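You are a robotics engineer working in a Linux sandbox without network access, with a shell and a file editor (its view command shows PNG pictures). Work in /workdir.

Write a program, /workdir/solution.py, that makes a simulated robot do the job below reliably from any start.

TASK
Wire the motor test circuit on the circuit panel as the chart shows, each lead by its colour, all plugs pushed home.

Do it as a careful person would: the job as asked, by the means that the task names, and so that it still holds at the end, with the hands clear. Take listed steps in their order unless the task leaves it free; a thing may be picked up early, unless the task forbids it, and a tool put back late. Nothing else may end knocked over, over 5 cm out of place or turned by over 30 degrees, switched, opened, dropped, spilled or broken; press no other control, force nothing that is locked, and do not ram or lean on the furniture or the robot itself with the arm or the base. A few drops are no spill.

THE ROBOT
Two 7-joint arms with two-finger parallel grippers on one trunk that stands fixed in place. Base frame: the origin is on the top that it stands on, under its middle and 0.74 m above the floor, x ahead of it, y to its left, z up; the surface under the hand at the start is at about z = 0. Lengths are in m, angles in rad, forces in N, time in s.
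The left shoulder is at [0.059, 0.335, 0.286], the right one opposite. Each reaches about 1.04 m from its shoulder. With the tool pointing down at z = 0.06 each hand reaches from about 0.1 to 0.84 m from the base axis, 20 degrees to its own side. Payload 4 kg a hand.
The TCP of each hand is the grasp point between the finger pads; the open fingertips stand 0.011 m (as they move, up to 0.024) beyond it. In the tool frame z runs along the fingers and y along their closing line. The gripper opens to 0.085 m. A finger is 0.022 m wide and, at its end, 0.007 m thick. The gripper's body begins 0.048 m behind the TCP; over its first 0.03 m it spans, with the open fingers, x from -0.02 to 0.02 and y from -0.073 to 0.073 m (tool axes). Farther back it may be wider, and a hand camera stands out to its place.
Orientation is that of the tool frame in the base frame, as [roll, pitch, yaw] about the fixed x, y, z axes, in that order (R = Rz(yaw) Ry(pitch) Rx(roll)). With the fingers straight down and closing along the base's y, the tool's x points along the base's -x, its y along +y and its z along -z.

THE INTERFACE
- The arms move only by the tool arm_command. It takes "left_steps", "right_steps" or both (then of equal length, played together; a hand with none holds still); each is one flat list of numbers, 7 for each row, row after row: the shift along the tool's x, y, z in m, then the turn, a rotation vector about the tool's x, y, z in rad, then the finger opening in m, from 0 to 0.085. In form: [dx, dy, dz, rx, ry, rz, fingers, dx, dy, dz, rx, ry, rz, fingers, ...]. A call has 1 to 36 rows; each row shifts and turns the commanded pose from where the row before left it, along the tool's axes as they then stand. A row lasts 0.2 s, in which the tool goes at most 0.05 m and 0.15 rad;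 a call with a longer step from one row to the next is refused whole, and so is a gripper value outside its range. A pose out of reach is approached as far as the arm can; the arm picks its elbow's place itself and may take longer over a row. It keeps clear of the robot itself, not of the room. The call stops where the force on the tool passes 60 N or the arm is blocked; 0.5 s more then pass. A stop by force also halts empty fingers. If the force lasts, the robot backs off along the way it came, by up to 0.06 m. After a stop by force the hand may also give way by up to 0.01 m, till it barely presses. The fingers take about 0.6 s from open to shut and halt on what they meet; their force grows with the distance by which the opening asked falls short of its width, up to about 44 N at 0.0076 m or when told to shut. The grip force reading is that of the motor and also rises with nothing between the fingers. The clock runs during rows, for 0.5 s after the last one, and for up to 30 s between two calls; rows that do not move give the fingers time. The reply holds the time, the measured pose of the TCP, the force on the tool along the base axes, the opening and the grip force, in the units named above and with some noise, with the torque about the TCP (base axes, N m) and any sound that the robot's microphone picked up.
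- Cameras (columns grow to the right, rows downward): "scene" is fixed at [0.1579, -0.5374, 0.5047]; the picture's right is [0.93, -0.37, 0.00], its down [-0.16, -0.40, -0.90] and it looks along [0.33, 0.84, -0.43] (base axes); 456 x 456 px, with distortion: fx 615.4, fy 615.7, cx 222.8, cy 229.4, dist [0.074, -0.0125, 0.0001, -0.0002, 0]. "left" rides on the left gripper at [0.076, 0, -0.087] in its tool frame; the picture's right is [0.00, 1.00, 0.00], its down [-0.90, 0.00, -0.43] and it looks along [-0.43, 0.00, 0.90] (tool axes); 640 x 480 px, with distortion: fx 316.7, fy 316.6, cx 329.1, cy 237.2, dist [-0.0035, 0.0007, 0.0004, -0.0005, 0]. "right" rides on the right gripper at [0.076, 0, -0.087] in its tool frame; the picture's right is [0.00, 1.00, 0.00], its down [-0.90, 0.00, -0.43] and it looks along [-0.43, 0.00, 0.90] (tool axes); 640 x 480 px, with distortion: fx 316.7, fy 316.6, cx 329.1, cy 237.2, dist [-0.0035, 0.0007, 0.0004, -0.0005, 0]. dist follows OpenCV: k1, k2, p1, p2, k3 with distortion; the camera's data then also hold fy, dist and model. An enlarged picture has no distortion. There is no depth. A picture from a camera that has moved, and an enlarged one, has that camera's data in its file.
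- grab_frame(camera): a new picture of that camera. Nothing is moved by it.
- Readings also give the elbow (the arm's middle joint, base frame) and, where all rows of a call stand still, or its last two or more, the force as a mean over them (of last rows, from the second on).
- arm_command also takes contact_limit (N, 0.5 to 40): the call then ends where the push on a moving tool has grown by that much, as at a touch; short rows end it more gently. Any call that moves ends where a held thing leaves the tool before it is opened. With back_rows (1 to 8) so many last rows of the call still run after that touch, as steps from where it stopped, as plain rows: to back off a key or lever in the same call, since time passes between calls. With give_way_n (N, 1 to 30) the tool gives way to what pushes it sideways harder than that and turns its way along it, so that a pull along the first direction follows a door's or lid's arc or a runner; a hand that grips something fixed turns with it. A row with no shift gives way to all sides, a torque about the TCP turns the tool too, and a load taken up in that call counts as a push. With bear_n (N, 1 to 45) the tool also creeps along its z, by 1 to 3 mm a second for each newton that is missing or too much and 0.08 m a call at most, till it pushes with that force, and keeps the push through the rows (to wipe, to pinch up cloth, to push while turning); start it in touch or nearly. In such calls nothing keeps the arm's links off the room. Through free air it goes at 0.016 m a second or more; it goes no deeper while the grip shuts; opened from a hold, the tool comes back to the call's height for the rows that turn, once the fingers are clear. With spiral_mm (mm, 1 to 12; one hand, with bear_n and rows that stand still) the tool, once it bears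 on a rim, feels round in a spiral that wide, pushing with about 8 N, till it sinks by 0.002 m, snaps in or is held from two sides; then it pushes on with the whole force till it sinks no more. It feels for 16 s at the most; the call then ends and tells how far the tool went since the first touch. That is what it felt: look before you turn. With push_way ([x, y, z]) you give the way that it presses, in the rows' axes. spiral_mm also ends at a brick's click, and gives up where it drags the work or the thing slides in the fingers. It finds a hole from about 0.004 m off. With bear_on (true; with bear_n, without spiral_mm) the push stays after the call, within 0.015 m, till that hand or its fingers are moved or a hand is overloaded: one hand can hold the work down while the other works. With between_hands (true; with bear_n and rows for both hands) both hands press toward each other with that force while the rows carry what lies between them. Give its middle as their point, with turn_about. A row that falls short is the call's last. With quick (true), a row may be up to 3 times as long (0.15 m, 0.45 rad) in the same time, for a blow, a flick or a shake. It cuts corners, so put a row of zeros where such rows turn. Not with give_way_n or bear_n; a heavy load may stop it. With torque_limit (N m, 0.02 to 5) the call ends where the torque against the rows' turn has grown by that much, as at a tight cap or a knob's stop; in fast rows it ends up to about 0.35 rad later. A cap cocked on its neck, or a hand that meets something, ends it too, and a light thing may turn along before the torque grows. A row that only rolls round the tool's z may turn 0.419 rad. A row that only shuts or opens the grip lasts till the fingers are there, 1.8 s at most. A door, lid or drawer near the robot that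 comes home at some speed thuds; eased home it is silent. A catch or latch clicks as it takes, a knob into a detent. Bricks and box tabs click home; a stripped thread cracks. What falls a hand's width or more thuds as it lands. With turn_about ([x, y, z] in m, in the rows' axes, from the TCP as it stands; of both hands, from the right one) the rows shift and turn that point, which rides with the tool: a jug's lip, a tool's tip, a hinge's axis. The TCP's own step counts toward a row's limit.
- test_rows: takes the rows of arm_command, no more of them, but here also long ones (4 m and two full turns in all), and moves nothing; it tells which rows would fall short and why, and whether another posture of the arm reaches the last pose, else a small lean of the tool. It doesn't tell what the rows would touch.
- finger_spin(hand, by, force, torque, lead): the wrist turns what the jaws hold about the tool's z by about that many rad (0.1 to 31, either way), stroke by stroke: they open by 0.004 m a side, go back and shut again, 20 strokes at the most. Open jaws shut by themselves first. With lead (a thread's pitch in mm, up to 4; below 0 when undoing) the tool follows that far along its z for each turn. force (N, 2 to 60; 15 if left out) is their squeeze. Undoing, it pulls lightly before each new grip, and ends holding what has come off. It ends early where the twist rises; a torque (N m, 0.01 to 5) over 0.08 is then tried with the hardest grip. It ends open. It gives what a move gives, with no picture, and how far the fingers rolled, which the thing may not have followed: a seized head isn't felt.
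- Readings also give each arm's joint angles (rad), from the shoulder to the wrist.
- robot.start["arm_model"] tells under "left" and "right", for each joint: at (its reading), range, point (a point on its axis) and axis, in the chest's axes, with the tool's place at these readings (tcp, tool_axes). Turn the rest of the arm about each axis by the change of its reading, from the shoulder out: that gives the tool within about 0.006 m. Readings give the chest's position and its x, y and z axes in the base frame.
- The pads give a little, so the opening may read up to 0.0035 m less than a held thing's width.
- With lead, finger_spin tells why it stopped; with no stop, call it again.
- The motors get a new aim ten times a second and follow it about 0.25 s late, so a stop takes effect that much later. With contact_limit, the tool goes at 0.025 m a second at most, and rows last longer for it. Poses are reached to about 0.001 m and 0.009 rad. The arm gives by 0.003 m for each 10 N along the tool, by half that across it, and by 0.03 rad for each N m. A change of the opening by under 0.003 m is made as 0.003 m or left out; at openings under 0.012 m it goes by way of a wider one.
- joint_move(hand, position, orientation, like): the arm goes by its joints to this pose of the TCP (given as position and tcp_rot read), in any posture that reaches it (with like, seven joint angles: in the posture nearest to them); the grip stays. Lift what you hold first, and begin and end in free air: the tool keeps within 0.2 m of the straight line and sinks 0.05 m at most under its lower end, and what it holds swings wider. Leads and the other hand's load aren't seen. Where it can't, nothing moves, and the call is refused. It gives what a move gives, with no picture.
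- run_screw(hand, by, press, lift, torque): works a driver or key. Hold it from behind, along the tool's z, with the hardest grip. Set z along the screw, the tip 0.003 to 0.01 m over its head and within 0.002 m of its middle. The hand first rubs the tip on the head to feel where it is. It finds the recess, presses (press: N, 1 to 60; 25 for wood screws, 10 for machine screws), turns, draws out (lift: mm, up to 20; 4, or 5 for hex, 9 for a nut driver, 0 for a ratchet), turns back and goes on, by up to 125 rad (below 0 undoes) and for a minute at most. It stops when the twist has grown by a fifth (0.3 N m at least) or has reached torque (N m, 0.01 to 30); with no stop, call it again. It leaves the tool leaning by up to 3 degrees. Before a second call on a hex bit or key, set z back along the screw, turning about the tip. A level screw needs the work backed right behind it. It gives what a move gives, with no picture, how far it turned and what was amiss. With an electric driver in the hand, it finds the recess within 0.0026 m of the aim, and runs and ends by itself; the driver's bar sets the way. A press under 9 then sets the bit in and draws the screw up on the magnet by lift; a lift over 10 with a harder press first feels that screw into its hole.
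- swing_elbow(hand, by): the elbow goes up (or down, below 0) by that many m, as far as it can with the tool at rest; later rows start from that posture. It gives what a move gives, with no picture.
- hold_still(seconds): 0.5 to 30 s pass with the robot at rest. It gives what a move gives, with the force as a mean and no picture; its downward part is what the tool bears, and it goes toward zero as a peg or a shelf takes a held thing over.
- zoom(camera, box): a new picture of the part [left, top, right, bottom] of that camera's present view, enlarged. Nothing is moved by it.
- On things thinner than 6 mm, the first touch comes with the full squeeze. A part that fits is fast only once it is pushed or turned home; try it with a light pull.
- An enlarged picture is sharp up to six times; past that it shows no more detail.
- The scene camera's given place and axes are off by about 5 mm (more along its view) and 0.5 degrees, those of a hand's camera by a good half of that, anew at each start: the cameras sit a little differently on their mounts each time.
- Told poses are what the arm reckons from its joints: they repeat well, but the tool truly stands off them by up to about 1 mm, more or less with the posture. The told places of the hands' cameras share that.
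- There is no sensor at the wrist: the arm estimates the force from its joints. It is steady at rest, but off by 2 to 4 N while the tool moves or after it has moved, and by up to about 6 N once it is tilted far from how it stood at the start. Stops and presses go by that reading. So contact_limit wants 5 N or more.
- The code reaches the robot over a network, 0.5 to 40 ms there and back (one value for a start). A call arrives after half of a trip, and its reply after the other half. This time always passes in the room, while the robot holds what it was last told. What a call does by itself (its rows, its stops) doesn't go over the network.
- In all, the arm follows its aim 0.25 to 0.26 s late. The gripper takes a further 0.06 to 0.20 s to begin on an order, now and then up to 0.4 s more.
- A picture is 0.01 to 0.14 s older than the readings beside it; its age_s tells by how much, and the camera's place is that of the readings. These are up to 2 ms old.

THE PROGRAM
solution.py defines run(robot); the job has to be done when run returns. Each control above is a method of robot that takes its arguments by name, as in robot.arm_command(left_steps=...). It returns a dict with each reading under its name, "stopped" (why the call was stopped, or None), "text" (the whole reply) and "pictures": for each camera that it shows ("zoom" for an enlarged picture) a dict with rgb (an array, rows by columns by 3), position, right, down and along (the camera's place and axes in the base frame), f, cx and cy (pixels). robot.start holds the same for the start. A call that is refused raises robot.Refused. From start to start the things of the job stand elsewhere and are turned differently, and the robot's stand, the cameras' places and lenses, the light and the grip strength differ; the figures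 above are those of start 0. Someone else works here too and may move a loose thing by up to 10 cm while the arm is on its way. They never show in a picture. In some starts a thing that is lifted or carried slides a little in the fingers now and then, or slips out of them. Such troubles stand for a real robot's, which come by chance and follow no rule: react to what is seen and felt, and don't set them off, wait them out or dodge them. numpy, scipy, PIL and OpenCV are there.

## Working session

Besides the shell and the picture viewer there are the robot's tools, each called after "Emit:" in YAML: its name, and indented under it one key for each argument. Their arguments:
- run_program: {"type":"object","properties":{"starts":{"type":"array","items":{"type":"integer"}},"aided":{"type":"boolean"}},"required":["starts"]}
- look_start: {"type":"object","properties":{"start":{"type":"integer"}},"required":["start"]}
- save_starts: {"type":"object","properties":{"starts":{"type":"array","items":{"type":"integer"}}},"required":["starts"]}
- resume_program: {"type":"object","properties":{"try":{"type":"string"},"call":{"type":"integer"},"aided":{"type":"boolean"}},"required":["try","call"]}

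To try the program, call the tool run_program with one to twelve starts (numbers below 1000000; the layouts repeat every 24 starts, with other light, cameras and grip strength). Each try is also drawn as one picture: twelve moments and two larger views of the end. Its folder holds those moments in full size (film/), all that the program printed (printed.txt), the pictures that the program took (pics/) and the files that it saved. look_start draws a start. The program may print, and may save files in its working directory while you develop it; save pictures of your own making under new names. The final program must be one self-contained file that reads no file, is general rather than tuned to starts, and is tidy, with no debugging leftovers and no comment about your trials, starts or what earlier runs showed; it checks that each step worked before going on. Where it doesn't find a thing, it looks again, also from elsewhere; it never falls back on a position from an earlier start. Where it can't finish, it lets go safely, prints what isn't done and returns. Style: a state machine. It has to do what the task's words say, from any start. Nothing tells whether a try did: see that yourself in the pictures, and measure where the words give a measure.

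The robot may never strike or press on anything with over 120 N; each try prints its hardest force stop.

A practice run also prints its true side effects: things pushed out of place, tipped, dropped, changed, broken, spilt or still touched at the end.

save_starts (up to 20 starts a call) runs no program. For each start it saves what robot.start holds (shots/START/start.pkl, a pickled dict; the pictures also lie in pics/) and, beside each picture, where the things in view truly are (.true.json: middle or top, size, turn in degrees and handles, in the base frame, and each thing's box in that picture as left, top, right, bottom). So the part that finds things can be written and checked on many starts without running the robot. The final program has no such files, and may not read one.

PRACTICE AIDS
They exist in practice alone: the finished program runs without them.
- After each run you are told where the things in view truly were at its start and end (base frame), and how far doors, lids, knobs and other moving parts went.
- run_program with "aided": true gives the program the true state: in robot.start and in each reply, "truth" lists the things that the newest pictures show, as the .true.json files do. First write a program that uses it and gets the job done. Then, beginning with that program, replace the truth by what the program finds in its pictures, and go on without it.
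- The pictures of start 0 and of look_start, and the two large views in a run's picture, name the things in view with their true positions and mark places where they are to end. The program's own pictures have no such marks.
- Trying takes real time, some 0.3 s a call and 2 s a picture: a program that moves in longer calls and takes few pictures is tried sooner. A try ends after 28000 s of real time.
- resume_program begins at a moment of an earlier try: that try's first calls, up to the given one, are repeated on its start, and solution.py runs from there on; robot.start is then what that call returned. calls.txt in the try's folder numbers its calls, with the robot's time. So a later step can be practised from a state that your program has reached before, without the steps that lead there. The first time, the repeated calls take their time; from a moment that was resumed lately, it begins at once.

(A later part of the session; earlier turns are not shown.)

```bash
cd /workdir; sed -n 305,406p src/g_job.py
```

```text
        return found

    def look_closely(self, hand, colour, seen):
        """The plug under a hand, measured anew; if it is doubtful, the hand looks from a second place."""
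        rig, room, pose = self.rig, self.room, self.rig.pose(hand)
        views = [rig.look(hand, seen.ends, 0.02), *self.views]
        plug = find_again(views, colour, room, self.standing, seen)
        if plug and plug.match > 0.42 and in_stereo(views, plug):
            return plug
        for shift in ((-0.03, 0.045, -0.01), (-0.03, -0.045, -0.01), (-0.055, 0, -0.01)):
            path = chain(pose, pose @ motion(shift), pose, pace=0.02)
            if rig.trace(rig.stance(hand), path, rig.stance(OTHER[hand])):
                rig.line(hand, pose @ motion(shift), 0.02)
                views[1:] = [rig.look(hand, seen.ends, 0.02)]
                rig.line(hand, pose, 0.02)
                return find_again(views, colour, room, self.standing, seen) or plug
        return plug

    def approach(self):
        """Go over the chosen plug and look at it closely; choose anew if it lies otherwise."""
        rig, room = self.rig, self.room
        for _ in range(3):
            errand, seen = self.errand, self.errand.plug
            hand, grip = errand.pinch.hand, errand.pinch.pose(seen, room)
            self.failed.append((seen, errand.pinch))
            found = self.with_room(hand, seen.front, lambda arm, other: self.planner.reach_down(arm, grip, other))
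            if not found:
                raise Trouble("the way to the plug is not free")
            rig.move(hand, found[0])
            if not (plug := self.look_closely(hand, errand.colour, seen)):
                raise Trouble(f"the {errand.colour} plug is not where it was seen")
            errand.plug = plug
            self.loose[errand.colour] = [plug] + [
                each for each in self.loose[errand.colour]
                if each is not seen and np.linalg.norm(each.middle - plug.middle) > 0.009]
            if np.linalg.norm(plug.ends - seen.ends, axis=1).max() > 0.015:
                self.failed.pop()
            elif (grip := errand.pinch.pose(plug, room)) is not None and self.with_room(
                    hand, plug.front, lambda arm, other: rig.trace(arm, chain(arm.pose, grip), other)):
                return self.pick
            rig.back_off(hand)
            self.errand = self.choose([errand.colour])
            if not self.errand:
                break
        raise Trouble("no grip was found for the plug")

    def pick(self):
        """Take the plug under the hand and lift it."""
        rig, errand, hand = self.rig, self.errand, self.errand.pinch.hand
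        grip = errand.pinch.pose(errand.plug, self.room)
        rig.line(hand, grip @ motion(-0.016 * UP), 0.005, contact_limit=10)
        if rig.play(hand, sweep(rig.pose(hand), grip, 0.004), contact_limit=8):
            rig.line(hand, rig.pose(hand) @ motion(-1.5 * MM * UP))
        if place(inverse(grip), rig.pose(hand)[:3, 3])[2] < -0.0045:
            raise Trouble("the fingers landed on something")
        held = between_jaws(errand.plug.moved(inverse(rig.pose(hand))))
        rig.grip(hand, 0)
        if not 0.004 < rig.width(hand) < 0.0128:
            raise Trouble(f"the fingers did not shut on the {errand.colour} plug alone")
        self.holder, self.held = hand, held
        rig.move(hand, chain(rig.pose(hand), grip @ HOVER, raised(grip @ HOVER), pace=0.02))
        self.check_hold()
        if not errand.direct:
            self.failed.pop()
        elif rig.width(hand) > 0.0085:
            return self.hand_over
        return self.lay_down

    def measure_held(self, first, lenient):
        """Where the held plug is, trusting the first hand's camera most; None if it is not seen."""
        rig, pose = self.rig, self.rig.pose(self.holder)
        expected = self.held.moved(pose)
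        views = [rig.look(hand, expected.ends, 0.012) for hand in (first, OTHER[first])]
        plug = refit_plug(views, self.errand.colour, expected, pose[:3, 1], lenient)
        if plug is not None:
            self.held = between_jaws(plug.moved(inverse(pose)))
        return plug

    def view_from_side(self, attempt):
        """Let the free hand's camera see the held plug about along the line of the jaws, anew at each attempt."""
        rig, pose, hand = self.rig, self.rig.pose(self.holder), OTHER[self.holder]
        side = pose[:3, 1] * np.sign(pose[:3, 1] @ (pose[:3, 3] - rig.pose(hand)[:3, 3]))
        turn, down = ((0, 35), (25, 45), (-25, 28))[attempt % 3]
        watched = self.held.moved(pose).at(np.linspace(-0.04, 0.005, 6))
        rig.take_view(hand, watched, heading(azimuth(side) + turn, down), 0.25)

    def takeover_grip(self, twist, plug):
        """The taker's path to just behind the held plug, and its grip; or None."""
        rig, giver = self.rig, self.rig.stance(self.holder)
        taker = rig.stance(OTHER[self.holder])
        for lean in (20, 15, 10, 5):
            if (grip := Takeover(twist, lean).pose(self.held)) is not None:
                grip = shifted(giver.pose @ grip, plug.front - place(giver.pose, self.held.front))
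                path = chain(taker.pose, grip @ APPROACH, grip @ motion((0.004, 0, -0.012)), pace=0.02)
                if rig.trace(taker, path + [grip], giver):
                    return path, grip
        return None

    def hand_over(self):
        """Pass the plug to the other hand, which takes it from behind."""
        rig, errand, giver, taker = self.rig, self.errand, self.holder, OTHER[self.holder]
        twists = []
```

```bash
cd /workdir; cat src/e_rig.py
```

```text
# ---------------------------------------------------------------- moving

class Rig:
    """The robot's controls, with checks, and paths that keep clear of the room."""

    def __init__(self, robot, room):
        self.robot, self.room, self.reading = robot, room, robot.start
        x, _, z = np.array(self.reading["chest axes"])
        chest = frame(self.reading["chest position"], z, x)
        self.arms = {hand: Arm(self.reading["arm_model"][hand], chest) for hand in OTHER}
        self.opening = {hand: min(self.width(hand), 0.085) for hand in OTHER}
        self.mount = {hand: CAMERA for hand in OTHER}
        self.caution = 0.02
        self.snapped = False

    def pose(self, hand):
        pose = motion(self.reading[f"{hand}_position"])
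        pose[:3, :3] = Rotation.from_euler("xyz", self.reading[f"{hand}_tcp_rot"]).as_matrix()
        return pose

    def width(self, hand):
        return self.reading[f"{hand}_gripper_width"]

    def force(self, hand):
        return np.array(self.reading[f"{hand}_force"])

    def stance(self, hand):
        joints = np.array(self.reading[f"{hand}_joint angles"])
        tool, points, _ = self.arms[hand].forward(joints)
        return Stance(hand, joints, self.pose(hand), Arm.skeleton(tool, points))

    def command(self, hand, steps, **options):
        """Play rows of six numbers with the hand's opening; gives the reason of a stop."""
        for first in range(0, len(steps), 36):
            rows = [float(v) for step in steps[first:first + 36] for v in (*step, self.opening[hand])]
            try:
                self.reading = self.robot.arm_command(**{f"{hand}_steps": rows}, **options)
            except self.robot.Refused as refusal:
                raise Trouble(f"the {hand} hand's move was refused: {refusal}") from refusal
            self.snapped |= any(line.startswith("heard") and "snap" in line
                                for line in self.reading["text"].splitlines())
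            if self.reading["stopped"]:
                return self.reading["stopped"]
        return None

    def play(self, hand, poses, **options):
        """Lead the tool through these poses; gives the reason of a stop."""
        chain = [self.pose(hand), *poses, poses[-1]]
        steps = [inverse(a) @ b for a, b in zip(chain, chain[1:])]
        return self.command(hand, [(*s[:3, 3], *turn_of(s[:3, :3])) for s in steps], **options)

    def move(self, hand, poses, **options):
        """Play a path that has to be followed to its end; a blocked arm goes back a little."""
        path = [self.pose(hand), *poses]
        stopped = self.play(hand, poses, **options)
        misses = [gap(self.pose(hand), pose) @ np.array([1, 0.2]) for pose in path]
        if stopped and "blocked" in stopped:
            self.caution += 0.015
            self.play(hand, chain(self.pose(hand), *path[max(np.argmin(misses) - 1, 0)::-1][:4]))
        elif not stopped and 0.004 < misses[-1] < 0.02:
            stopped = self.play(hand, poses[-1:], **options)
        distance, angle = gap(self.pose(hand), poses[-1])
        if stopped or distance > 0.006 or angle > 0.05:
            raise Trouble(f"the {hand} hand did not arrive ({stopped or 'it fell short'})")

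    def line(self, hand, target, pace=0.04, **options):
        self.move(hand, sweep(self.pose(hand), target, pace), **options)

    def trim(self, hand, target):
        """Take out what is left of the way to a pose that has to be exact."""
        distance, angle = gap(self.pose(hand), target)
        if distance > 0.5 * MM or angle > 0.008:
            self.line(hand, target, 0.01)

    def go(self, hand, target):
        """Travel through free air."""
        found = self.route(self.stance(hand), target, self.stance(OTHER[hand]))
        if not found:
            self.raise_elbow(hand)
            found = self.route(self.stance(hand), target, self.stance(OTHER[hand]))
        if not found:
            raise Trouble(f"the {hand} hand has no free way")
        self.move(hand, found[0])

    def grip(self, hand, opening):
        self.opening[hand] = opening
        self.command(hand, [np.zeros(6)] * 2)

    def raise_elbow(self, hand):
        """Undo the elbow's drift to the side, as far as there is room."""
        stance = self.stance(hand)
        skeletons = self.arms[hand].swing(stance.joints)
        if len(skeletons):
            free = self.link_clearance(skeletons, self.stance(OTHER[hand])) > 0.01
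            rise = skeletons[np.logical_and.accumulate(free), 7, 2] - stance.skeleton[7, 2]
            if len(rise) and rise[-1] > 0.012:
                try:
                    self.reading = self.robot.swing_elbow(hand=hand, by=float(rise[-1]))
                except self.robot.Refused:
                    return

    def jaws(self, hand):
        """A gripper's boxes as its fingers stand; open ones are drawn a little thicker."""
        boxes = gripper_boxes(self.width(hand) + 0.003)
        inner = gripper_boxes(self.width(hand) - 0.002)[:FINGER_BOXES]
        return np.vstack([boxes, inner]) if self.opening[hand] else boxes

    def screens(self, hand, pose):
        """All that can hide a thing from a hand's camera when its tool has this pose."""
        other = self.stance(OTHER[hand])
        return [(pose, self.jaws(hand)), (other.pose, self.jaws(other.hand)), *other.screens(), *self.room.screens()]

    def look(self, hand, points=None, margin=0.0):
        """A picture from a hand's camera, enlarged to the part that shows these points."""
        box, pose = np.array([0, 0, 640, 480]), self.pose(hand)
        if points is not None:
            camera = Camera(pose @ self.mount[hand], [])
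            pixels, reach = camera.project(points), margin / camera.pixel_size(points)[:, None]
            low, high = np.clip([(pixels - reach).min(0), (pixels + reach).max(0)], 0, box[2:])
            size = box[2:] * max(((high - low) / box[2:]).max(), 1 / 6)
            low = np.clip((low + high - size) / 2, 0, box[2:] - size)
            box = np.r_[low, low + size]
        reply = self.robot.zoom(camera=hand, box=[int(round(edge)) for edge in box])
        return View(reply["pictures"]["zoom"], pose, self.mount[hand], self.screens(hand, pose))

    def take_view(self, hand, points, sight, distance, top=None):
        """Bring a hand's camera to where it shows most of the points, seen about along sight.

        With top, a direction, the picture's top should lie that way. Tells whether it got there.
        """
        middle, stance, other = points.mean(0), self.stance(hand), self.stance(OTHER[hand])
        ways = frame(middle, sight, heading(0))[:3, :3]
        options = []
        for (side, off), scale, spin in itertools.product(
                [(0, 0), *itertools.product(range(0, 360, 60), (15, 30))], (1, 0.85, 1.2), range(0, 360, 30)):
            along = ways @ heading(side, off - 90)
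            camera = frame(middle - scale * distance * along, along, ways @ heading(spin))
            pose = camera @ motion(turn=(-0.28, 0, 0)) @ inverse(CAMERA)
            way, turn = gap(stance.pose, pose)
            cost = off / 60 + abs(scale - 1) + way + 0.15 * turn
            options.append((cost + (0 if top is None else angle_between(pose[:3, 0], top) / 60), pose))
        costs, poses = map(np.array, zip(*options))
        fit = self.arms[hand].within_reach(poses)
        fit[fit] = self.clearance(poses[fit], other, 0.11) > 0 if fit.any() else False
        queue = sorted((cost, index, False) for index, cost in enumerate(costs) if fit[index])
        for _ in range(400):
            if not queue:
                break
            cost, index, rated = heapq.heappop(queue)
            if not rated:
                shown = Camera(poses[index] @ CAMERA, self.screens(hand, poses[index])).shows(points).mean()
                if shown > 0.4:
                    heapq.heappush(queue, (cost + 6 * (1 - shown), index, True))
            elif found := self.route(stance, poses[index], other):
                self.move(hand, found[0])
                return True
        return False

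    def way_out(self, hand, point):
        """The path that takes an idle hand well away from a point and the stance at its end, or None."""
        stance, other = self.stance(hand), self.stance(OTHER[hand])
        side = self.arms[hand].points[1][1]
        poses = np.array([
            frame((x, side * share, z), heading(0, 90 - tilt), heading(yaw, 1))
            for x, share, z, tilt, yaw in itertools.product(
                (0.2, 0.28, 0.36, 0.44, 0.52), (0.4, 0.8, 1.0, 1.3, 1.6), (0.22, 0.32, 0.42), (-15, 0),
                range(0, 360, 90))])
        poses = poses[self.arms[hand].within_reach(poses)]
        poses = poses[self.clearance(poses, other, 0.11) > 0]
        for pose in sorted(poses, key=lambda pose: gap(stance.pose, pose) @ np.array([0.2, 0.03])
                           - min(np.linalg.norm((pose[:3, 3] - point) * (1, 1, 0.4)), 0.45))[:120]:
            if found := self.route(stance, pose, other):
                return found
        return None

    def make_room(self, hand, point):
        if found := self.way_out(hand, point):
            self.move(hand, found[0])

    def back_off(self, hand):
        """Draw a hand back from whatever it is near, and up."""
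        for _ in range(2):
            stance, other = self.stance(hand), self.stance(OTHER[hand])
            back, height = -stance.pose[:3, 2], stance.pose[2, 3]
            if height > 0.145 and np.linalg.norm(stance.pose[:3, 3] - other.pose[:3, 3]) > 0.12:
                return
            rise = max(0.16 - height, 0.04)
            for shift in (rise * back, rise * UP, rise * UP + 0.05 * heading(0), rise * UP - 0.05 * heading(0)):
                poses = sweep(stance.pose, shifted(stance.pose, shift), 0.02)
                if self.trace(stance, poses, other):
                    self.play(hand, poses)
                    break

    def clearance(self, poses, other, floor):
        """For each pose, how far the gripper is from coming too near anything.

        It has to stay floor above the table; with no floor it may all but touch the
        table, the panel and the other gripper.
        """
        poses = np.array(poses)
        points = np.vstack([FINGER_POINTS, HAND_POINTS]) @ poses[:, :3, :3].transpose(0, 2, 1)
        points += poses[:, None, :3, 3]
        free = np.minimum(self.room.side_distance(points) - np.minimum(MARGINS + 0.008, 0.014),
                          self.room.ground_distance(points) - MARGINS)
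        for arm in self.arms.values():
            free = np.minimum(free, segment_distance(points, arm.points[1] * (1, 1, 0), arm.points[1]) - 0.08)
        if floor:
            free = np.minimum(free, points[..., 2] - floor)
        free = free.min(1)
        if other is not None:
            near = np.linalg.norm(poses[:, None, :3, 3] - other.skeleton, axis=-1).min(1) < 0.36
            if near.any():
                points = points[near]
                links = cdist(points.reshape(-1, 3), other.skeleton) - LINK_RADII - 0.015
                body = box_distance(place(inverse(other.pose), points), HAND_BOXES[FINGER_BOXES:])
                free[near] = np.min([free[near], links.reshape(len(points), -1).min(1),
                                     body.min(1) - (0.02 if floor else 0.002)], axis=0)
        return free

    def link_clearance(self, skeletons, other):
        """For each skeleton, how far the arm is from coming too near anything."""
        links = skeletons[:, 2:]
        free = np.minimum(self.room.side_distance(links), self.room.ground_distance(links)) - self.caution
        if other is not None:
            reach = np.linalg.norm(links[:, :, None] - other.skeleton, axis=-1) - LINK_RADII
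            body = box_distance(place(inverse(other.pose), links), HAND_BOXES)
            free = np.min([free, reach.min(-1) - 0.015, body - 0.012], axis=0)
        return (free - LINK_RADII[2:]).min(1)

    def trace(self, stance, poses, other, floor=None):
        """How the arm stands after these poses, or None if it can't follow them safely."""
        def too_near(free):
            return free[-1] < 0 or free.min() < min(free[0] - MM, 0)

        arm = self.arms[stance.hand]
        if not arm.within_reach(np.array(poses[1:] or poses)).all():
            return None
        if too_near(self.clearance([stance.pose, *poses], other, floor)):
            return None
        if not (followed := arm.follow(stance.joints, poses)):
            return None
        joints, skeletons = followed
        if arm.is_flipped(joints) and not arm.is_flipped(stance.joints):
            return None
        if too_near(self.link_clearance(np.concatenate([stance.skeleton[None], skeletons]), other)):
            return None
        return Stance(stance.hand, joints, poses[-1], skeletons[-1])

    def route(self, stance, target, other, leash=None):
        """A path through free air and the stance at its end, or None.

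        With a leash, a point and a length, the tool stays so near to that point.
        """
        start = stance.pose
        floor = min(0.11, start[2, 3] - 0.05, target[2, 3] - 0.05)
        if not self.arms[stance.hand].within_reach(target) or self.clearance([target], other, floor) < 0:
            return None
        outward = unit((start[:3, 3] + target[:3, 3] - 2 * self.arms[stance.hand].points[1]) * (1, 1, 0))
        aside = unit(self.arms[stance.hand].points[1] * (0, 1, 0))
        detours = (0 * UP, 0.08 * UP, 0.05 * UP + 0.08 * outward, 0.05 * UP - 0.08 * outward,
                   0.05 * UP - 0.1 * aside, 0.05 * UP + 0.1 * aside)
        for long_way in (False, True):
            rough = sweep(start, target, 0.04, long_way)[::-3][::-1]
            ending = self.arms[stance.hand].follow(stance.joints, rough, strict=False)
            if not ending or self.link_clearance(ending[1][-1:], other) < -0.005:
                continue
            for detour in detours:
                poses = sweep(start, target, 0.032 if detour.any() else 0.04, long_way)
                if detour.any():
                    bulge = np.minimum(1.3 * np.sin(np.linspace(0, np.pi, len(poses) + 1)[1:]), 1)
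                    poses = [shifted(pose, share * detour) for pose, share in zip(poses, bulge)]
                places = np.array([start, *poses])[:, :3, 3]
                if np.linalg.norm(np.diff(places, axis=0), axis=1).max() > 0.049:
                    continue
                if leash:
                    reach = np.linalg.norm(places - leash[0], axis=1)
                    if reach.max() > max(leash[1], reach[0], reach[-1]) + MM:
                        continue
                if end := self.trace(stance, poses, other, floor):
                    return poses, end
        return None
```

```bash
cd /workdir; cat src/f_plans.py
```

```text
# ---------------------------------------------------------------- grips and plans

BITE = 0.007
HOVER = motion((0, 0, -0.07))
APPROACH = motion((0.025, 0, -0.045))
SAFE_HEIGHT = 0.16
LEASH = 0.265
# Places round a socket's middle at which the pin feels for the hole.
PROBES = [MM * reach * heading(turn) for reach, turns in (
    (0, [0]), (1.3, (0, 180, 60, 120, 240, 300)), (2.4, (0, 180, 30, 330, 150, 210, 90, 270))) for turn in turns]
JAW_BOXES = np.vstack([HAND_BOXES, gripper_boxes(SLEEVE)[:FINGER_BOXES]])
JAW_POINTS = box_points(JAW_BOXES[[0, 1, 2, 3, -4, -3]], 0.004)
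BODY_POINTS = box_points(HAND_BOXES[FINGER_BOXES:], 0.012)


def raised(pose):
    return shifted(pose, max(SAFE_HEIGHT - pose[2, 3], 0.01) * UP)


def plug_clearance(poses, plugs):
    """How near the gripper comes to any of the plugs."""
    if not plugs:
        return 1.0
    behind, radius = MM * np.array([(-14, 2), (-7, 2), (3, 5.5), (11, 5.5), (19, 5.5), (27, 4), (33, 3)]).T
    points = np.array([plug.at(behind) for plug in plugs])
    return min((box_distance(place(inverse(pose), points), HAND_BOXES) - radius).min() for pose in poses)


@dataclass(frozen=True)
class Pinch:
    """A way to take a lying plug from above.

    side is 1 with the camera over the pin and -1 with it over the cord. The tool leans toward
    the cord, rolls round the plug and is skewed against it by so many degrees, and its pads
    reach as far as bite behind the sleeve's front face.
    """
    hand: str
    side: int
    lean: float
    roll: float
    skew: float
    bite: float

    @property
    def cost(self):
        return (0.8 * (self.hand == "right") + 0.35 * (self.side < 0) + abs(self.lean) / 40
                + min(abs(self.roll) / 20, 0.6) + abs(self.skew) / 25 + 30 * max(self.bite - 0.022, 0))

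    def pose(self, plug, room):
        """The tool's pose, as deep as the ground allows, or None."""
        over = rotate(across(UP, plug.axis), plug.axis, self.roll)
        axis, lean = rotate(plug.axis, over, self.skew), np.radians(self.lean)
        down, onward = np.sin(lean) * axis - np.cos(lean) * over, np.cos(lean) * axis + np.sin(lean) * over
        tip = plug.at(self.bite) + 0.011 * onward if lean >= 0 else plug.at(self.bite - 0.022) - 0.011 * onward
        for depth in np.arange(5, 1.9, -0.25) * MM:
            pose = frame(tip + (depth / np.cos(lean) - FINGERTIP) * down, down, self.side * onward)
            if room.ground_distance(place(pose, FINGER_POINTS)).min() > (0.8 if self.roll else 1.4) * MM:
                return pose
        return None


def pinches(plug, for_hand_over):
    """The ways to take a plug, the most promising first."""
    rolls = (0, -8, 8) if abs(plug.axis[2]) < 0.5 else range(-150, 181, 30)
    shapes = ((0, 10, 20, 30, 45), rolls, (0, -10, 10), [BITE]) if for_hand_over else (
        (0, -20, 20, -40, 40, 60), rolls, (0, -20, 20), (0.022, 0.012, 0.034))
    return sorted(itertools.starmap(Pinch, itertools.product(OTHER, (1, -1), *shapes)), key=lambda each: each.cost)


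def between_jaws(plug):
    """A plug in tool axes, as the jaws set it when they shut."""
    return Plug(plug.front * (1, 0, 1), unit(plug.axis * (1, 0, 1)))


@dataclass(frozen=True)
class Takeover:
    """A way to take a held plug from behind.

    The taker's camera is twisted round the plug, away from the giver, and its tool leans
    against the plug, by so many degrees.
    """
    twist: float
    lean: float

    @property
    def cost(self):
        return 0.3 * bool(self.twist) + abs(self.twist) / 400 + abs(self.lean - 20) / 50

    def plug_frame(self, held):
        return frame(held.front, held.axis, rotate(across(-UP, held.axis), held.axis, self.twist))

    def pose(self, held):
        """The taker's pose in the giver's tool axes, or None if the hands would meet."""
        grip = self.plug_frame(held) @ motion(turn=(0, -np.radians(self.lean), 0)) @ motion(-FINGERTIP * UP)
        for stick_out in np.arange(11.5, 16.6, 0.5) * MM:
            pose = shifted(grip, -stick_out * held.axis)
            if box_distance(place(pose, JAW_POINTS), JAW_BOXES).min() > 1.8 * MM:
                gaps = [box_distance(place(each, BODY_POINTS), HAND_BOXES).min() for each in (pose, pose @ APPROACH)]
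                return pose if min(gaps) > 0.008 else None
        return None


TAKEOVERS = [Takeover(twist, lean) for twist in (0, -60, 60, -80, 80, -110, 110) for lean in (20, 10)]


@dataclass
class Meeting:
    """How a plug changes hands: the giver's path and the taker's grip."""
    path: list
    takeover: Takeover


class Planner:
    """Finds moves that the arms can make, without moving them."""

    def __init__(self, rig):
        self.rig, self.room = rig, rig.room

    def reach_down(self, stance, grip, other):
        """The path to over a grip near the table, and the stance when lifted again; or None."""
        rig, top = self.rig, raised(grip @ HOVER)
        if not rig.arms[stance.hand].within_reach(np.array([grip, grip @ HOVER, top])).all():
            return None
        if rig.clearance([grip], other, None) < 0 or not (found := rig.route(stance, top, other)):
            return None
        lifted = rig.trace(found[1], chain(top, grip @ HOVER, grip, grip @ HOVER, top), other)
        return lifted and (found[0] + chain(top, grip @ HOVER), lifted)

    def upright(self, held, socket, height, camera):
        """The tool's pose that holds a plug's front face so high over a socket, its camera at an azimuth."""
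        wanted = frame(self.room.socket(socket) + height * UP, -UP, heading(camera))
        return wanted @ inverse(frame(held.front, held.axis, heading(0)))

    def insertion(self, stance, held, socket, seated, other, leash, tried=()):
        """The path to over a socket and the camera's azimuth there, or None.

        The cord leaves the fingers opposite the camera. It should go off the panel, and
        toward the rest of the lead if that still lies beside the panel.
        """
        outward = (0 if leash else -1, np.sign(SOCKETS[socket][1]), 0)
        best = azimuth(-self.room.panel[:3, :3] @ outward)
        cameras = best + np.array(sorted(range(-165, 181, 15), key=lambda turn: abs(turn) + 20 * (turn % 30 > 0)))
        for camera in sorted(cameras, key=lambda each: sum(angle_between(heading(each), heading(old)) < 45
                                                           for old in tried)):
            top, home = (self.upright(held, socket, height, camera) for height in (0.075, 0))
            if not self.rig.arms[stance.hand].within_reach(home) or plug_clearance([home], seated) < 0.002:
                continue
            found = self.rig.route(stance, top, other, leash)
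            if found and self.rig.trace(found[1], chain(top, home, home @ HOVER), other):
                return found[0], camera
        return None

    def stroke(self, held, socket, camera, way, distance, seated):
        """The poses that draw the pin that way over a socket, just clear of the face, from before a cord on."""
        poses, low = [], self.upright(held, socket, PIN + 0.0014, camera)
        for reach in np.arange(distance - 0.0055, 0.026, 0.002):
            pose, pin = shifted(low, reach * way), self.room.socket(socket) + reach * way + 0.007 * UP
            if (self.room.ground_distance(pin[None])[0] < 0.004 or plug_clearance([pose], seated) < MM
                    or any(np.linalg.norm(pin - plug.front) < 0.016 for plug in seated)):
                break
            poses.append(pose)
        return poses

    def meeting_frames(self, giver):
        """Plug frames for a handover, with x toward the taker's camera, and their costs."""
        edge = place(self.room.panel, (-PANEL_HALF[0], 0, 0))[1]
        sign = 1 if giver == "left" else -1
        x, y, z, turn, pitch, roll = np.array(list(itertools.product(
            (0.28, 0.32, 0.36, 0.40, 0.44), np.arange(-0.24, 0.121, 0.04), (0.17, 0.21),
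            (-45, -20, 0, 20, 45), (10, 25, 40), (-45, -22, 0, 22, 45)))).T
        frames = np.tile(np.eye(4), (len(x), 1, 1))
        angles = np.column_stack([90 * sign + turn, 90 + pitch, 180 + roll])
        frames[:, :3, :3] = Rotation.from_euler("ZYZ", angles, degrees=True).as_matrix()
        frames[:, :3, 3] = np.column_stack([x, edge + y, z])
        costs = (4 * np.abs(x - 0.36) + 2.5 * np.abs(y - 0.12) + 4 * (z - 0.17) + np.abs(turn) / 100
                 + np.abs(pitch - 25) / 100 + np.abs(roll) / 200)
        return frames, costs

    def meeting(self, giver, held, taker, socket, seated, leash, takeovers=TAKEOVERS):
        """A handover, from the stances giver and taker, after which the plug can go into its socket."""
        rig, options = self.rig, []
        frames, costs = self.meeting_frames(giver.hand)
        costs += 0.15 * np.random.default_rng(0).random(len(costs))
        if leash:
            costs[np.linalg.norm(frames[:, :3, 3] - leash[0], axis=1) > leash[1]] = np.inf
        for takeover in takeovers:
            if (grip := takeover.pose(held)) is None:
                continue
            gives = frames @ inverse(takeover.plug_frame(held))
            total, fit = costs + takeover.cost, np.isfinite(costs)
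            for hand, poses in ((giver.hand, gives), (giver.hand, gives @ HOVER),
                                (taker.hand, gives @ grip), (taker.hand, gives @ grip @ APPROACH)):
                wrists = poses[:, :3, 3] - 0.31 * poses[:, :3, 2]
                fit &= rig.arms[hand].within_reach(poses) & (self.room.side_distance(wrists) > 0.07)
                fit &= poses[:, 2, 2] < -0.25
                total += np.maximum(poses[:, 2, 2] + 0.65, 0)
            best = np.flatnonzero(fit)[np.argsort(total[fit])][:400]
            for rank, index in enumerate(best[np.unique(np.geomspace(1, len(best), 24).astype(int) - 1)]
                                         if len(best) else []):
                options.append((total[index] + 0.03 * rank, gives[index], grip, takeover))
        for _, give, grip, takeover in sorted(options, key=lambda option: option[0])[:60]:
            take = give @ grip
            if rig.clearance([give, take], None, 0.1).min() < 0:
                continue
            path, giving = rig.route(giver, give, taker, leash) or (None, None)
            near = giving and rig.route(taker, take @ APPROACH, giving)
            taking = near and rig.trace(near[1], chain(take @ APPROACH, take), giving)
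            gone = taking and rig.trace(giving, chain(give, give @ HOVER), taking)
            if gone and self.insertion(taking, held.moved(inverse(grip)), socket, seated, gone, leash):
                return Meeting(path, takeover)
        return None

    def laying(self, stance, held, other, others, leash, avoid):
        """The path to over a free place where a held plug is easy to take, and the pose that lays it there."""
        rig = self.rig
        edge = place(self.room.panel, (-PANEL_HALF[0], 0, 0))[1]
        now, options = held.moved(stance.pose), []
        for x, y, yaw in itertools.product(np.arange(0.24, 0.47, 0.03), edge + np.arange(0.05, 0.25, 0.03),
                                           range(0, 360, 30)):
            plug = Plug(np.array([x, y, SLEEVE / 2 + MM]), heading(yaw))
            if leash and np.linalg.norm(plug.at(PLUG_BODY) - leash[0]) > leash[1] - 0.02:
                continue
            away = unit((plug.front - leash[0]) * (1, 1, 0)) if leash else heading(135)
            space = min([np.linalg.norm(plug.middle - each.middle) for each in [*others, *avoid]] + [0.07])
            options.append((angle_between(plug.axis, away) / 120 + angle_between(plug.axis, now.axis) / 300
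                            + 3 * abs(x - 0.36) + 2 * abs(y - edge - 0.14) - 25 * space, plug))
        options = [plug for _, plug in sorted(options, key=lambda option: option[0]) if self.is_handy(plug)][:40]
        poses = []
        for pitch, plug, side in itertools.product((0, 15, 30, 50, 75), options, (1, -1)):
            rise = max((PIN * np.sin(np.radians(pitch)) - 0.003), 0)
            wanted = frame(plug.front + rise * UP, heading(azimuth(plug.axis), pitch), np.cross(UP, plug.axis))
            poses.append(wanted @ inverse(frame(held.front, held.axis, np.array([0, side, 0]))))
        lowest = now.ends[now.ends[:, 2].argmin()]
        poses += [shifted(stance.pose, plug.front + rise * UP - lowest) for rise in (0, 0.02) for plug in options]
        for pose in poses:
            if pose[2, 2] > -0.4 or rig.clearance([pose], other, None) < 0 or plug_clearance([pose], others) < 0:
                continue
            top = raised(pose @ HOVER)
            found = rig.route(stance, top, other, leash)
            if found and rig.trace(found[1], chain(top, pose, pose @ HOVER), other):
                return found[0], pose
        return None

    def is_handy(self, plug):
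        """Whether the left hand can take a plug that lies so, with its tool upright."""
        grip = frame(plug.front + 0.02 * UP, -UP, plug.axis)
        return (self.rig.arms["left"].within_reach(np.array([grip, shifted(grip, 0.02 * heading(180))])).all()
                and self.room.side_distance(plug.front[None] + 0.1 * UP)[0] > 0.11)
```

```bash
cd /workdir; cat src/b_arm.py; cat tmp/lg.sh; cat dev.py
```

```text
# ---------------------------------------------------------------- the robot's body and the room

CAMERA = frame((0.0756, 0, -0.0865), (-0.4304, 0, 0.9026), np.array([0.0, 1.0, 0.0]))
FINGER_BOXES = 4


def gripper_boxes(opening):
    """The gripper in tool axes; the first boxes are the fingers."""
    half, spread = opening / 2 / MM, 0.13 * (opening / MM - 11)
    boxes = [((-x, min(side * (half + inner), side * (half + outer)), back),
              (x, max(side * (half + inner), side * (half + outer)), front))
             for x, inner, outer, back, front in
             ((11, 0, 7, -13.5, 24), (8, 7, 14, -13.5, 18), (14, 0, 30, -35, -13.5))
             for side in (-1, 1)]
    boxes += [((-17, -53 - spread, -50), (17, 53 + spread, -35)),
              ((-17, -63 - spread, -75), (17, 63 + spread, -50)),
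              ((-20, -43, -100), (20, 43, -48)), ((-38, -38, -170), (38, 38, -100)),
              ((-53, -17, -118), (-30, 17, -82)), ((61, -14, -114), (97, 14, -82)),
              ((30, -45, -163), (76, 45, -133))]
    return np.array(boxes) * MM


NARROW = 0.021
HAND_BOXES = gripper_boxes(NARROW)
FINGER_POINTS = box_points(HAND_BOXES[:FINGER_BOXES], 0.011)
HAND_POINTS = box_points(HAND_BOXES[FINGER_BOXES:], 0.045)
# How far each of these points has to stay from the table and the panel.
MARGINS = np.r_[np.full(len(FINGER_POINTS), 0.0005), np.where(HAND_POINTS[:, 2] > -0.02, 0.002, 0.008)]
# The arm's thickness at the points of its skeleton; the elbow and the wrist stand out.
LINK_RADII = MM * np.array([50, 47, 47, 47, 47, 47, 55, 75, 55, 47, 47, 47, 50, 62, 50, 42, 42, 42])
SKELETON = np.column_stack([np.interp(np.arange(18), (0, 7, 13, 17), knot) for knot in np.eye(4)])


class Arm:
    """The kinematics of one arm."""

    def __init__(self, model, chest):
        self.at = np.array(model["at"])
        self.low, self.high = np.array(model["range"]).T
        self.points = place(chest, model["point"])
        self.axes = unit(np.array(model["axis"]) @ chest[:3, :3].T)
        x, _, z = np.array(model["tool_axes"])
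        self.tool = chest @ frame(model["tcp"], z, x)
        self.skew = np.cross(self.axes[:, None], -np.eye(3))
        self.skew_twice = self.skew @ self.skew

    def forward(self, joints):
        """The tool's pose, and a point on each joint's axis and that axis."""
        change = (joints - self.at)[:, None, None]
        links = np.tile(np.eye(4), (8, 1, 1))
        links[1:, :3, :3] += np.sin(change) * self.skew + (1 - np.cos(change)) * self.skew_twice
        links[1:, :3, 3] = self.points - (links[1:, :3, :3] @ self.points[..., None])[..., 0]
        for index in range(2, 8):
            links[index] = links[index - 1] @ links[index]
        turns = links[:7, :3, :3]
        points = (turns @ self.points[..., None])[..., 0] + links[:7, :3, 3]
        return links[7] @ self.tool, points, (turns @ self.axes[..., None])[..., 0]

    @staticmethod
    def jacobian(tool, points, axes):
        arms = tool[:3, 3] - points
        sway = axes[:, [1, 2, 0]] * arms[:, [2, 0, 1]] - axes[:, [2, 0, 1]] * arms[:, [1, 2, 0]]
        return np.hstack([sway, axes]).T

    def follow(self, joints, poses, strict=True):
        """The last joint angles and the skeletons along these poses; None if the arm can't.

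        Unless strict, only the last pose has to be reached.
        """
        skeletons = []
        tool, points, axes = self.forward(joints)
        margin = min(0.07, (joints - self.low).min() - 0.01, (self.high - joints).min() - 0.01)
        for pose in poses:
            before = joints
            for _ in range(2 + (pose is poses[-1])):
                error = np.concatenate([pose[:3, 3] - tool[:3, 3],
                                        cv2.Rodrigues(pose[:3, :3] @ tool[:3, :3].T)[0].ravel()])
                jacobian = self.jacobian(tool, points, axes)
                joints = joints + jacobian.T @ np.linalg.solve(jacobian @ jacobian.T + 1e-5 * np.eye(6), error)
                tool, points, axes = self.forward(joints)
            if (strict or pose is poses[-1]) and (
                    np.linalg.norm(pose[:3, 3] - tool[:3, 3]) > MM or joints[3] < 0.3
                    or strict and np.abs(joints - before).max() > 0.6
                    or (joints < self.low + margin).any() or (joints > self.high - margin).any()):
                return None
            skeletons.append(self.skeleton(tool, points))
        return joints, np.array(skeletons)

    def swing(self, joints):
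        """The skeletons while the elbow goes up as far as it can with the tool at rest."""
        rest, skeletons = self.forward(joints)[0], []
        for _ in range(40):
            tool, points, axes = self.forward(joints)
            idle = np.linalg.svd(self.jacobian(tool, points, axes))[2][-1]
            rise = np.cross(axes[:3], points[3] - points[:3])[:, 2] @ idle[:3]
            if abs(rise) < 0.012 or not (followed := self.follow(joints + 0.08 * np.sign(rise) * idle, [rest])):
                break
            joints = followed[0]
            if (joints < self.low + 0.1).any() or (joints > self.high - 0.1).any():
                break
            skeletons.append(followed[1][0])
        return np.array(skeletons)

    @staticmethod
    def is_flipped(joints):
        """Whether the wrist is rolled round and bent backward, which leaves it little range."""
        return abs(joints[4]) > 1.6 and joints[5] < 0.1

    @staticmethod
    def skeleton(tool, points):
        """Points along the links, from the shoulder to the gripper's flange."""
        return SKELETON @ np.array([points[1], points[3], points[5], tool[:3, 3] - 0.15 * tool[:3, 2]])

    def within_reach(self, poses):
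        wrists = poses[..., :3, 3] - 0.31 * poses[..., :3, 2]
        return np.abs(np.linalg.norm(wrists - self.points[1], axis=-1) - 0.488) < 0.232


@dataclass
class Stance:
    """How an arm stands."""
    hand: str
    joints: np.ndarray
    pose: np.ndarray
    skeleton: np.ndarray

    def screens(self):
        """The arm's links as boxes that hide things from a camera."""
        knots = self.skeleton[[0, 7, 13, 17]]
        return [(frame(a, b - a, UP), np.array([[[-0.045, -0.045, 0], [0.045, 0.045, np.linalg.norm(b - a)]]]))
                for a, b in zip(knots, knots[1:])]


PANEL_BOX = np.array([[[*-PANEL_HALF, -0.1], [*PANEL_HALF, FACE]]])
# The parts on the panel as middle, half size and height; three boxes stand for the round motor.
PART_BOXES = np.array([[(x - a, y - b, 0), (x + a, y + b, FACE + height)] for x, y, a, b, height in MM * np.array(
    [(-86, 68, 31, 17, 15), (0, 68, 16, 10, 10), (86, 68, 9, 9, 16), (-86, -24, 13, 13, 8.5), (0, -24, 27, 18, 6),
     (86, -24, 17, 9, 11.5), (86, -24, 9, 17, 11.5), (86, -24, 13.5, 13.5, 11.5)])])
CHART_FACE = motion(turn=(CHART_SLOPE, 0, 0))
PANEL_FACE = motion(FACE * UP)


@dataclass
class Room:
    """What is known of the things that the robot has to keep clear of."""
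    panel: np.ndarray = None
    chart: np.ndarray = None
    walls: dict = field(default_factory=dict)

    def socket(self, name):
        return place(self.panel, SOCKETS[name])

    def screens(self):
        """The panel and the chart as boxes that hide things from a camera."""
        boxes = ((self.panel, np.eye(4), PANEL_BOX - 0.002 * UP),
                 (self.chart, CHART_FACE, np.array([[[-0.21, 0, -0.01], [0.21, CHART_LENGTH, -0.002]]])))
        return [(pose @ face, box) for pose, face, box in boxes if pose is not None]

    def wall_distance(self, name, points):
        normal, offset = self.walls[name]
        return offset - points @ normal

    def ground_distance(self, points):
        """Distance to the table and the panel."""
        distance = points[..., 2]
        if self.panel is not None and distance.min() < 0.14:
            local = place(inverse(self.panel), points)
            distance = np.minimum(distance, box_distance(local, PANEL_BOX))
            distance = np.minimum(distance, box_distance(local, PART_BOXES) - 0.0015)
        return distance

    def chart_distance(self, points):
        local = place(inverse(self.chart @ CHART_FACE), points)
        above = points[..., 2] - CHART_LENGTH * np.sin(CHART_SLOPE)
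        return np.max([local[..., 2], np.abs(local[..., 0]) - CHART_WIDTH / 2, above], axis=0)

    def side_distance(self, points):
        """Distance to the robot's mast, the chart, the walls and the shelf on the back wall."""
        distances = [segment_distance(points, np.zeros(3), np.array([-0.13, 0, 1.0])) - 0.06]
        distances += [self.wall_distance(name, points) for name in self.walls]
        if self.chart is not None:
            distances.append(self.chart_distance(points))
        if len(self.walls) == 2:
            beyond = np.array([self.wall_distance("back", points) - 0.31, 0.63 - points[..., 2],
                               0.52 - self.wall_distance("left", points)])
            distances.append(np.linalg.norm(np.maximum(beyond, 0), axis=0) + np.minimum(beyond.max(0), 0))
        return np.min(distances, axis=0)


#!/bin/bash
# lg.sh run:start [from to]
d=/workdir/runs/${1%%:*}_start${1##*:}
awk -v a=${2:-0} -v b=${3:-99999} '/^[A-Z_]+ #/{n=substr($2,2)+0} n>=a&&n<=b' $d/log.txt | sed -e 's/arm_command: stopped in row [0-9]* (\(.\)[a-z]* hand): /\1:/; s/the [a-z]* tool went since the first touch: //; s/it sank and bears again[^[]*/sank /; s/the force on the tool changed */touch /; s/  */ /g' | grep -v "touch \[\]$\|^ panel \[\|feel True\|plug is in\|make room\|>> chart" | sed -e 's/held \[[^]]*\] ang \([0-9-]*\) moved \[[^]]*\] /held a\1 d/; s/ w 1[01]\.[0-9]//; s/ tilt [0-9\/]*//; s/probe [^ ]* [^ ]* /p/; s/ F \[[^]]*\]//; s/#[0-9]* .:sank .*snap.*/snap/; s/meet \[[^]]*\]/meet/; s/ {.*}//; s/array//' | awk '/^[A-Z_]+ #/{printf "\n%s", $1 $2; next}{printf " |%s", $0}' | grep -v "^PICK#[0-9]* *|* *$\|^LET_STAND#[0-9]*$\|^RECOVER#[0-9]*$" | cut -c1-${W:-420}; echo


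# ---- development only
import time as _time, pickle as _pickle
np.set_printoptions(precision=3, suppress=True, linewidth=200)
_truth = {}
def _true_plug(job, colour, plug):
    T = [t for t in _truth.get('t') or [] if t['name'] == colour + ' plug']
    if not T: return ''
    t = min(T, key=lambda t: np.linalg.norm(plug.at(0.0095) - t['centre']))
    return 'err %s tilt %.0f/%s' % (((plug.at(0.0095) - t['centre']) * 1000).round(1), np.degrees(np.arcsin(abs(plug.axis[2]))), t.get('tilt'))
class _Spy:
    def __init__(s, robot): s.r = robot; s.n = 0; s.start = robot.start; s.Refused = robot.Refused
    def __getattr__(s, k):
        f = getattr(s.r, k)
        def g(**kw):
            s.n += 1; r = f(**kw)
            if r.get('truth') is not None: _truth['t'] = r['truth']
            if r.get('stopped') or 'heard' in r.get('text', '') or 'bear_n' in kw:
                t = r['text']
                if 'blocked' in (r.get('stopped') or ''): _log('  joints', r['left_joint angles'], r['right_joint angles'], r['left_elbow'], r['right_elbow'])
                _log('  #%d %s: %s %s' % (s.n, k, (r.get('stopped') or '')[:60], [l[:70] for l in t.split('\n') if 'heard' in l or 'since' in l]))
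            return r
        return g
_lines = []
def _log(*a):
    _lines.append(' '.join(str(x) for x in a)); open('log.txt', 'a').write(_lines[-1] + '\n')
_print = print
def print(*a):
    _log('>>', *a)
    if not str(a[0]).startswith('chart') and ' plug is in ' not in str(a[0]): _print(str(a[0])[:110])
def _wrap(name):
    f = getattr(Job, name)
    def g(self, *a):
        rig = self.rig; t0 = _time.process_time()
        _log('%s #%d t=%.0f' % (name.upper(), rig.robot.n, rig.reading['t']))
        _pickle.dump(_state(self, name), open('state_%d.pkl' % rig.robot.n, 'wb'))
        try: return f(self, *a)
        finally:
            if name == 'approach' and self.errand:
                e = self.errand; _log('  ', e.plug.front, 'az %.0f el %.0f m %.2f' % (azimuth(e.plug.axis), np.degrees(np.arcsin(e.plug.axis[2])), e.plug.match), _true_plug(self, e.colour, e.plug))
            if name == 'pick': _log('   w %.1f' % (rig.width(self.errand.pinch.hand) * 1000))
            if name == 'watch' and self.errand and self.errand.pinch:
                e = self.errand; _log('  ', e.colour, e.socket, e.plug.front, 'az %.0f el %.0f m %.2f' % (azimuth(e.plug.axis), np.degrees(np.arcsin(e.plug.axis[2])), e.plug.match), tuple(e.pinch.__dict__.values()), e.direct, {c[0]: len(p) for c, p in self.loose.items()})
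            if _time.process_time() - t0 > 6: _log('   cpu %.0f' % (_time.process_time() - t0))
    g.__name__ = name; setattr(Job, name, g)
def _flat(x):
    if isinstance(x, (Plug, Pinch, Errand, Room)): return ('@', type(x).__name__, {k: _flat(v) for k, v in x.__dict__.items()})
    if isinstance(x, dict): return {k: _flat(v) for k, v in x.items()}
    if isinstance(x, list): return [_flat(v) for v in x]
    if isinstance(x, tuple): return tuple(_flat(v) for v in x)
    return x
def _unflat(x):
    if isinstance(x, tuple) and len(x) == 3 and isinstance(x[0], str) and x[0] == '@': return globals()[x[1]](**{k: _unflat(v) for k, v in x[2].items()})
    if isinstance(x, dict): return {k: _unflat(v) for k, v in x.items()}
    if isinstance(x, list): return [_unflat(v) for v in x]
    if isinstance(x, tuple): return tuple(_unflat(v) for v in x)
    return x
def _state(job, name):
    rig = job.rig
    return _flat(dict(job={k: v for k, v in job.__dict__.items() if k not in ('rig', 'planner', 'views', 'survey')}, mount=rig.mount, opening=rig.opening, state=name, n=rig.robot.n, model=rig.robot.start['arm_model'], reading={k: v for k, v in rig.reading.items() if k not in ('pictures', 'truth')}))
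for _n in 'survey calibrate read watch approach pick hand_over insert let_stand lay_down recover inspect press unplug'.split(): _wrap(_n)
def _after(cls, name, say):
    f = getattr(cls, name) if cls else globals()[name]
    def g(*a, **k):
        r = f(*a, **k); say(r, *a); return r
    setattr(cls, name, g) if cls else globals().__setitem__(name, g)
_mh = Job.measure_held
def _measure(self, first, *a):
    b = self.held; p = _mh(self, first, *a); h = self.held
    if not p: _log('   held not seen'); return p
    _log('   held', (h.front * 1000).round(1)[::2], 'ang %.0f' % np.degrees(np.arctan2(h.axis[0], h.axis[2])), 'moved', ((h.front - b.front) * 1000).round(1)[::2], '%.0f' % angle_between(h.axis, b.axis), 'm %.2f' % p.match, 'w %.1f' % (self.rig.width(self.holder) * 1000), _true_plug(self, self.errand.colour, p)); return p
Job.measure_held = _measure
_after(None, 'calibrate', lambda r, *a: _log('   cal rms %.3f' % (r[2] * 1000), [int(np.isfinite(p).sum() // 2) for _, _, p in a[0]]))
_after(None, 'standing_height', lambda r, v, c, *a: _log('   stands', c, r if r is None else round(r * 1000, 1)))
_after(Job, 'relocate_panel', lambda r, s, *a: _log('   panel' + '?' * (not r), (s.room.panel[:2, 3] * 1000).round(1), '%.1f' % azimuth(s.room.panel[:3, 0])))
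_after(Job, 'feel_in', lambda r, s, c: _log('   feel', r, 'cam %.0f' % c))
_after(Job, 'cord_in_way', lambda r, *a: r and _log('   cord', r))
_after(Job, 'push_aside', lambda r, *a: _log('   stroke'))
_after(None, 'find_again', lambda r, v, *a: (len(v) == 2 or not r) and _log('   again', len(v), r and round(r.match, 2)))
_fi = Job.feel_in
def _feel(self, camera):
    play = Rig.play
    def play2(rig, hand, poses, **k):
        r = play(rig, hand, poses, **k)
        if k.get('contact_limit') == 7:
            d = rotate(place(rig.pose(hand), self.held.front) - self.room.socket(self.errand.socket), UP, -camera) * 1000
            _log('   probe %.1f %.1f %.1f' % tuple(d))
        return r
    Rig.play = play2
    try: return _fi(self, camera)
    finally: Rig.play = play
Job.feel_in = _feel
_after(Job, 'push_home', lambda r, s, *a: _log('   home', bool(r), ((place(s.rig.pose(s.holder), s.held.front) - s.room.socket(s.errand.socket)) * 1000).round(1), 'F', s.rig.force(s.holder)))
_after(Rig, 'take_view', lambda r, s, h, *a: r or _log('   no view', h))
_after(Rig, 'make_room', lambda r, s, h, *a: _log('   make room', h))
_after(Planner, 'meeting', lambda r, s, g, *a: r and g.pose[2, 3] > 0 and s.rig.opening[g.hand] == 0 and _log('   meet', r.path[-1][:3, 3], tuple(r.takeover.__dict__.values())))
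_play = Rig.play
def _play2(self, hand, poses, **k):
    a = self.stance(hand); o = self.stance(OTHER[hand]); r = _play(self, hand, poses, **k)
    if len(poses) > 4: _pickle.dump((self.robot.n, hand, a.joints, a.pose, np.array(poses), self.stance(hand).joints, r, o.joints), open('moves.pkl', 'ab'))
    return r
Rig.play = _play2
_look = Rig.look
def _look2(self, hand, *a):
    v = _look(self, hand, *a)
    _pickle.dump(dict(hand=hand, tool=v.tool, mount=self.mount[hand], screens=v.screens, f=v.focus, cx=v.middle[0], cy=v.middle[1], truth=_truth.get('t')), open('view_%d.pkl' % self.robot.n, 'wb')); return v
Rig.look = _look2
Job.MOST_TROUBLES = 12
_RESUME = None
def run(robot):
    spy = _Spy(robot)
    if _RESUME:
        s = min((_unflat(_pickle.loads(__import__('base64').b64decode(x))) for x in _RESUME), key=lambda s: abs(s['reading']['t'] - robot.start['t']))
        spy.start = {**s['reading'], **robot.start, 'arm_model': s['model']}; spy.n = s['n']
    job = Job(spy)
    if _RESUME:
        job.__dict__.update(s['job']); job.rig.room = job.planner.room = job.room; job.rig.mount = s['mount']; job.rig.opening = s['opening']
        job.retaken = getattr(job, 'retaken', [])
        job.survey = lambda: job.watch if s['state'] == 'watch' else getattr(job, s['state'])
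    try: job.run()
    finally: _print('t=%.0f calls=%d' % (job.rig.reading['t'], job.rig.robot.n))
```

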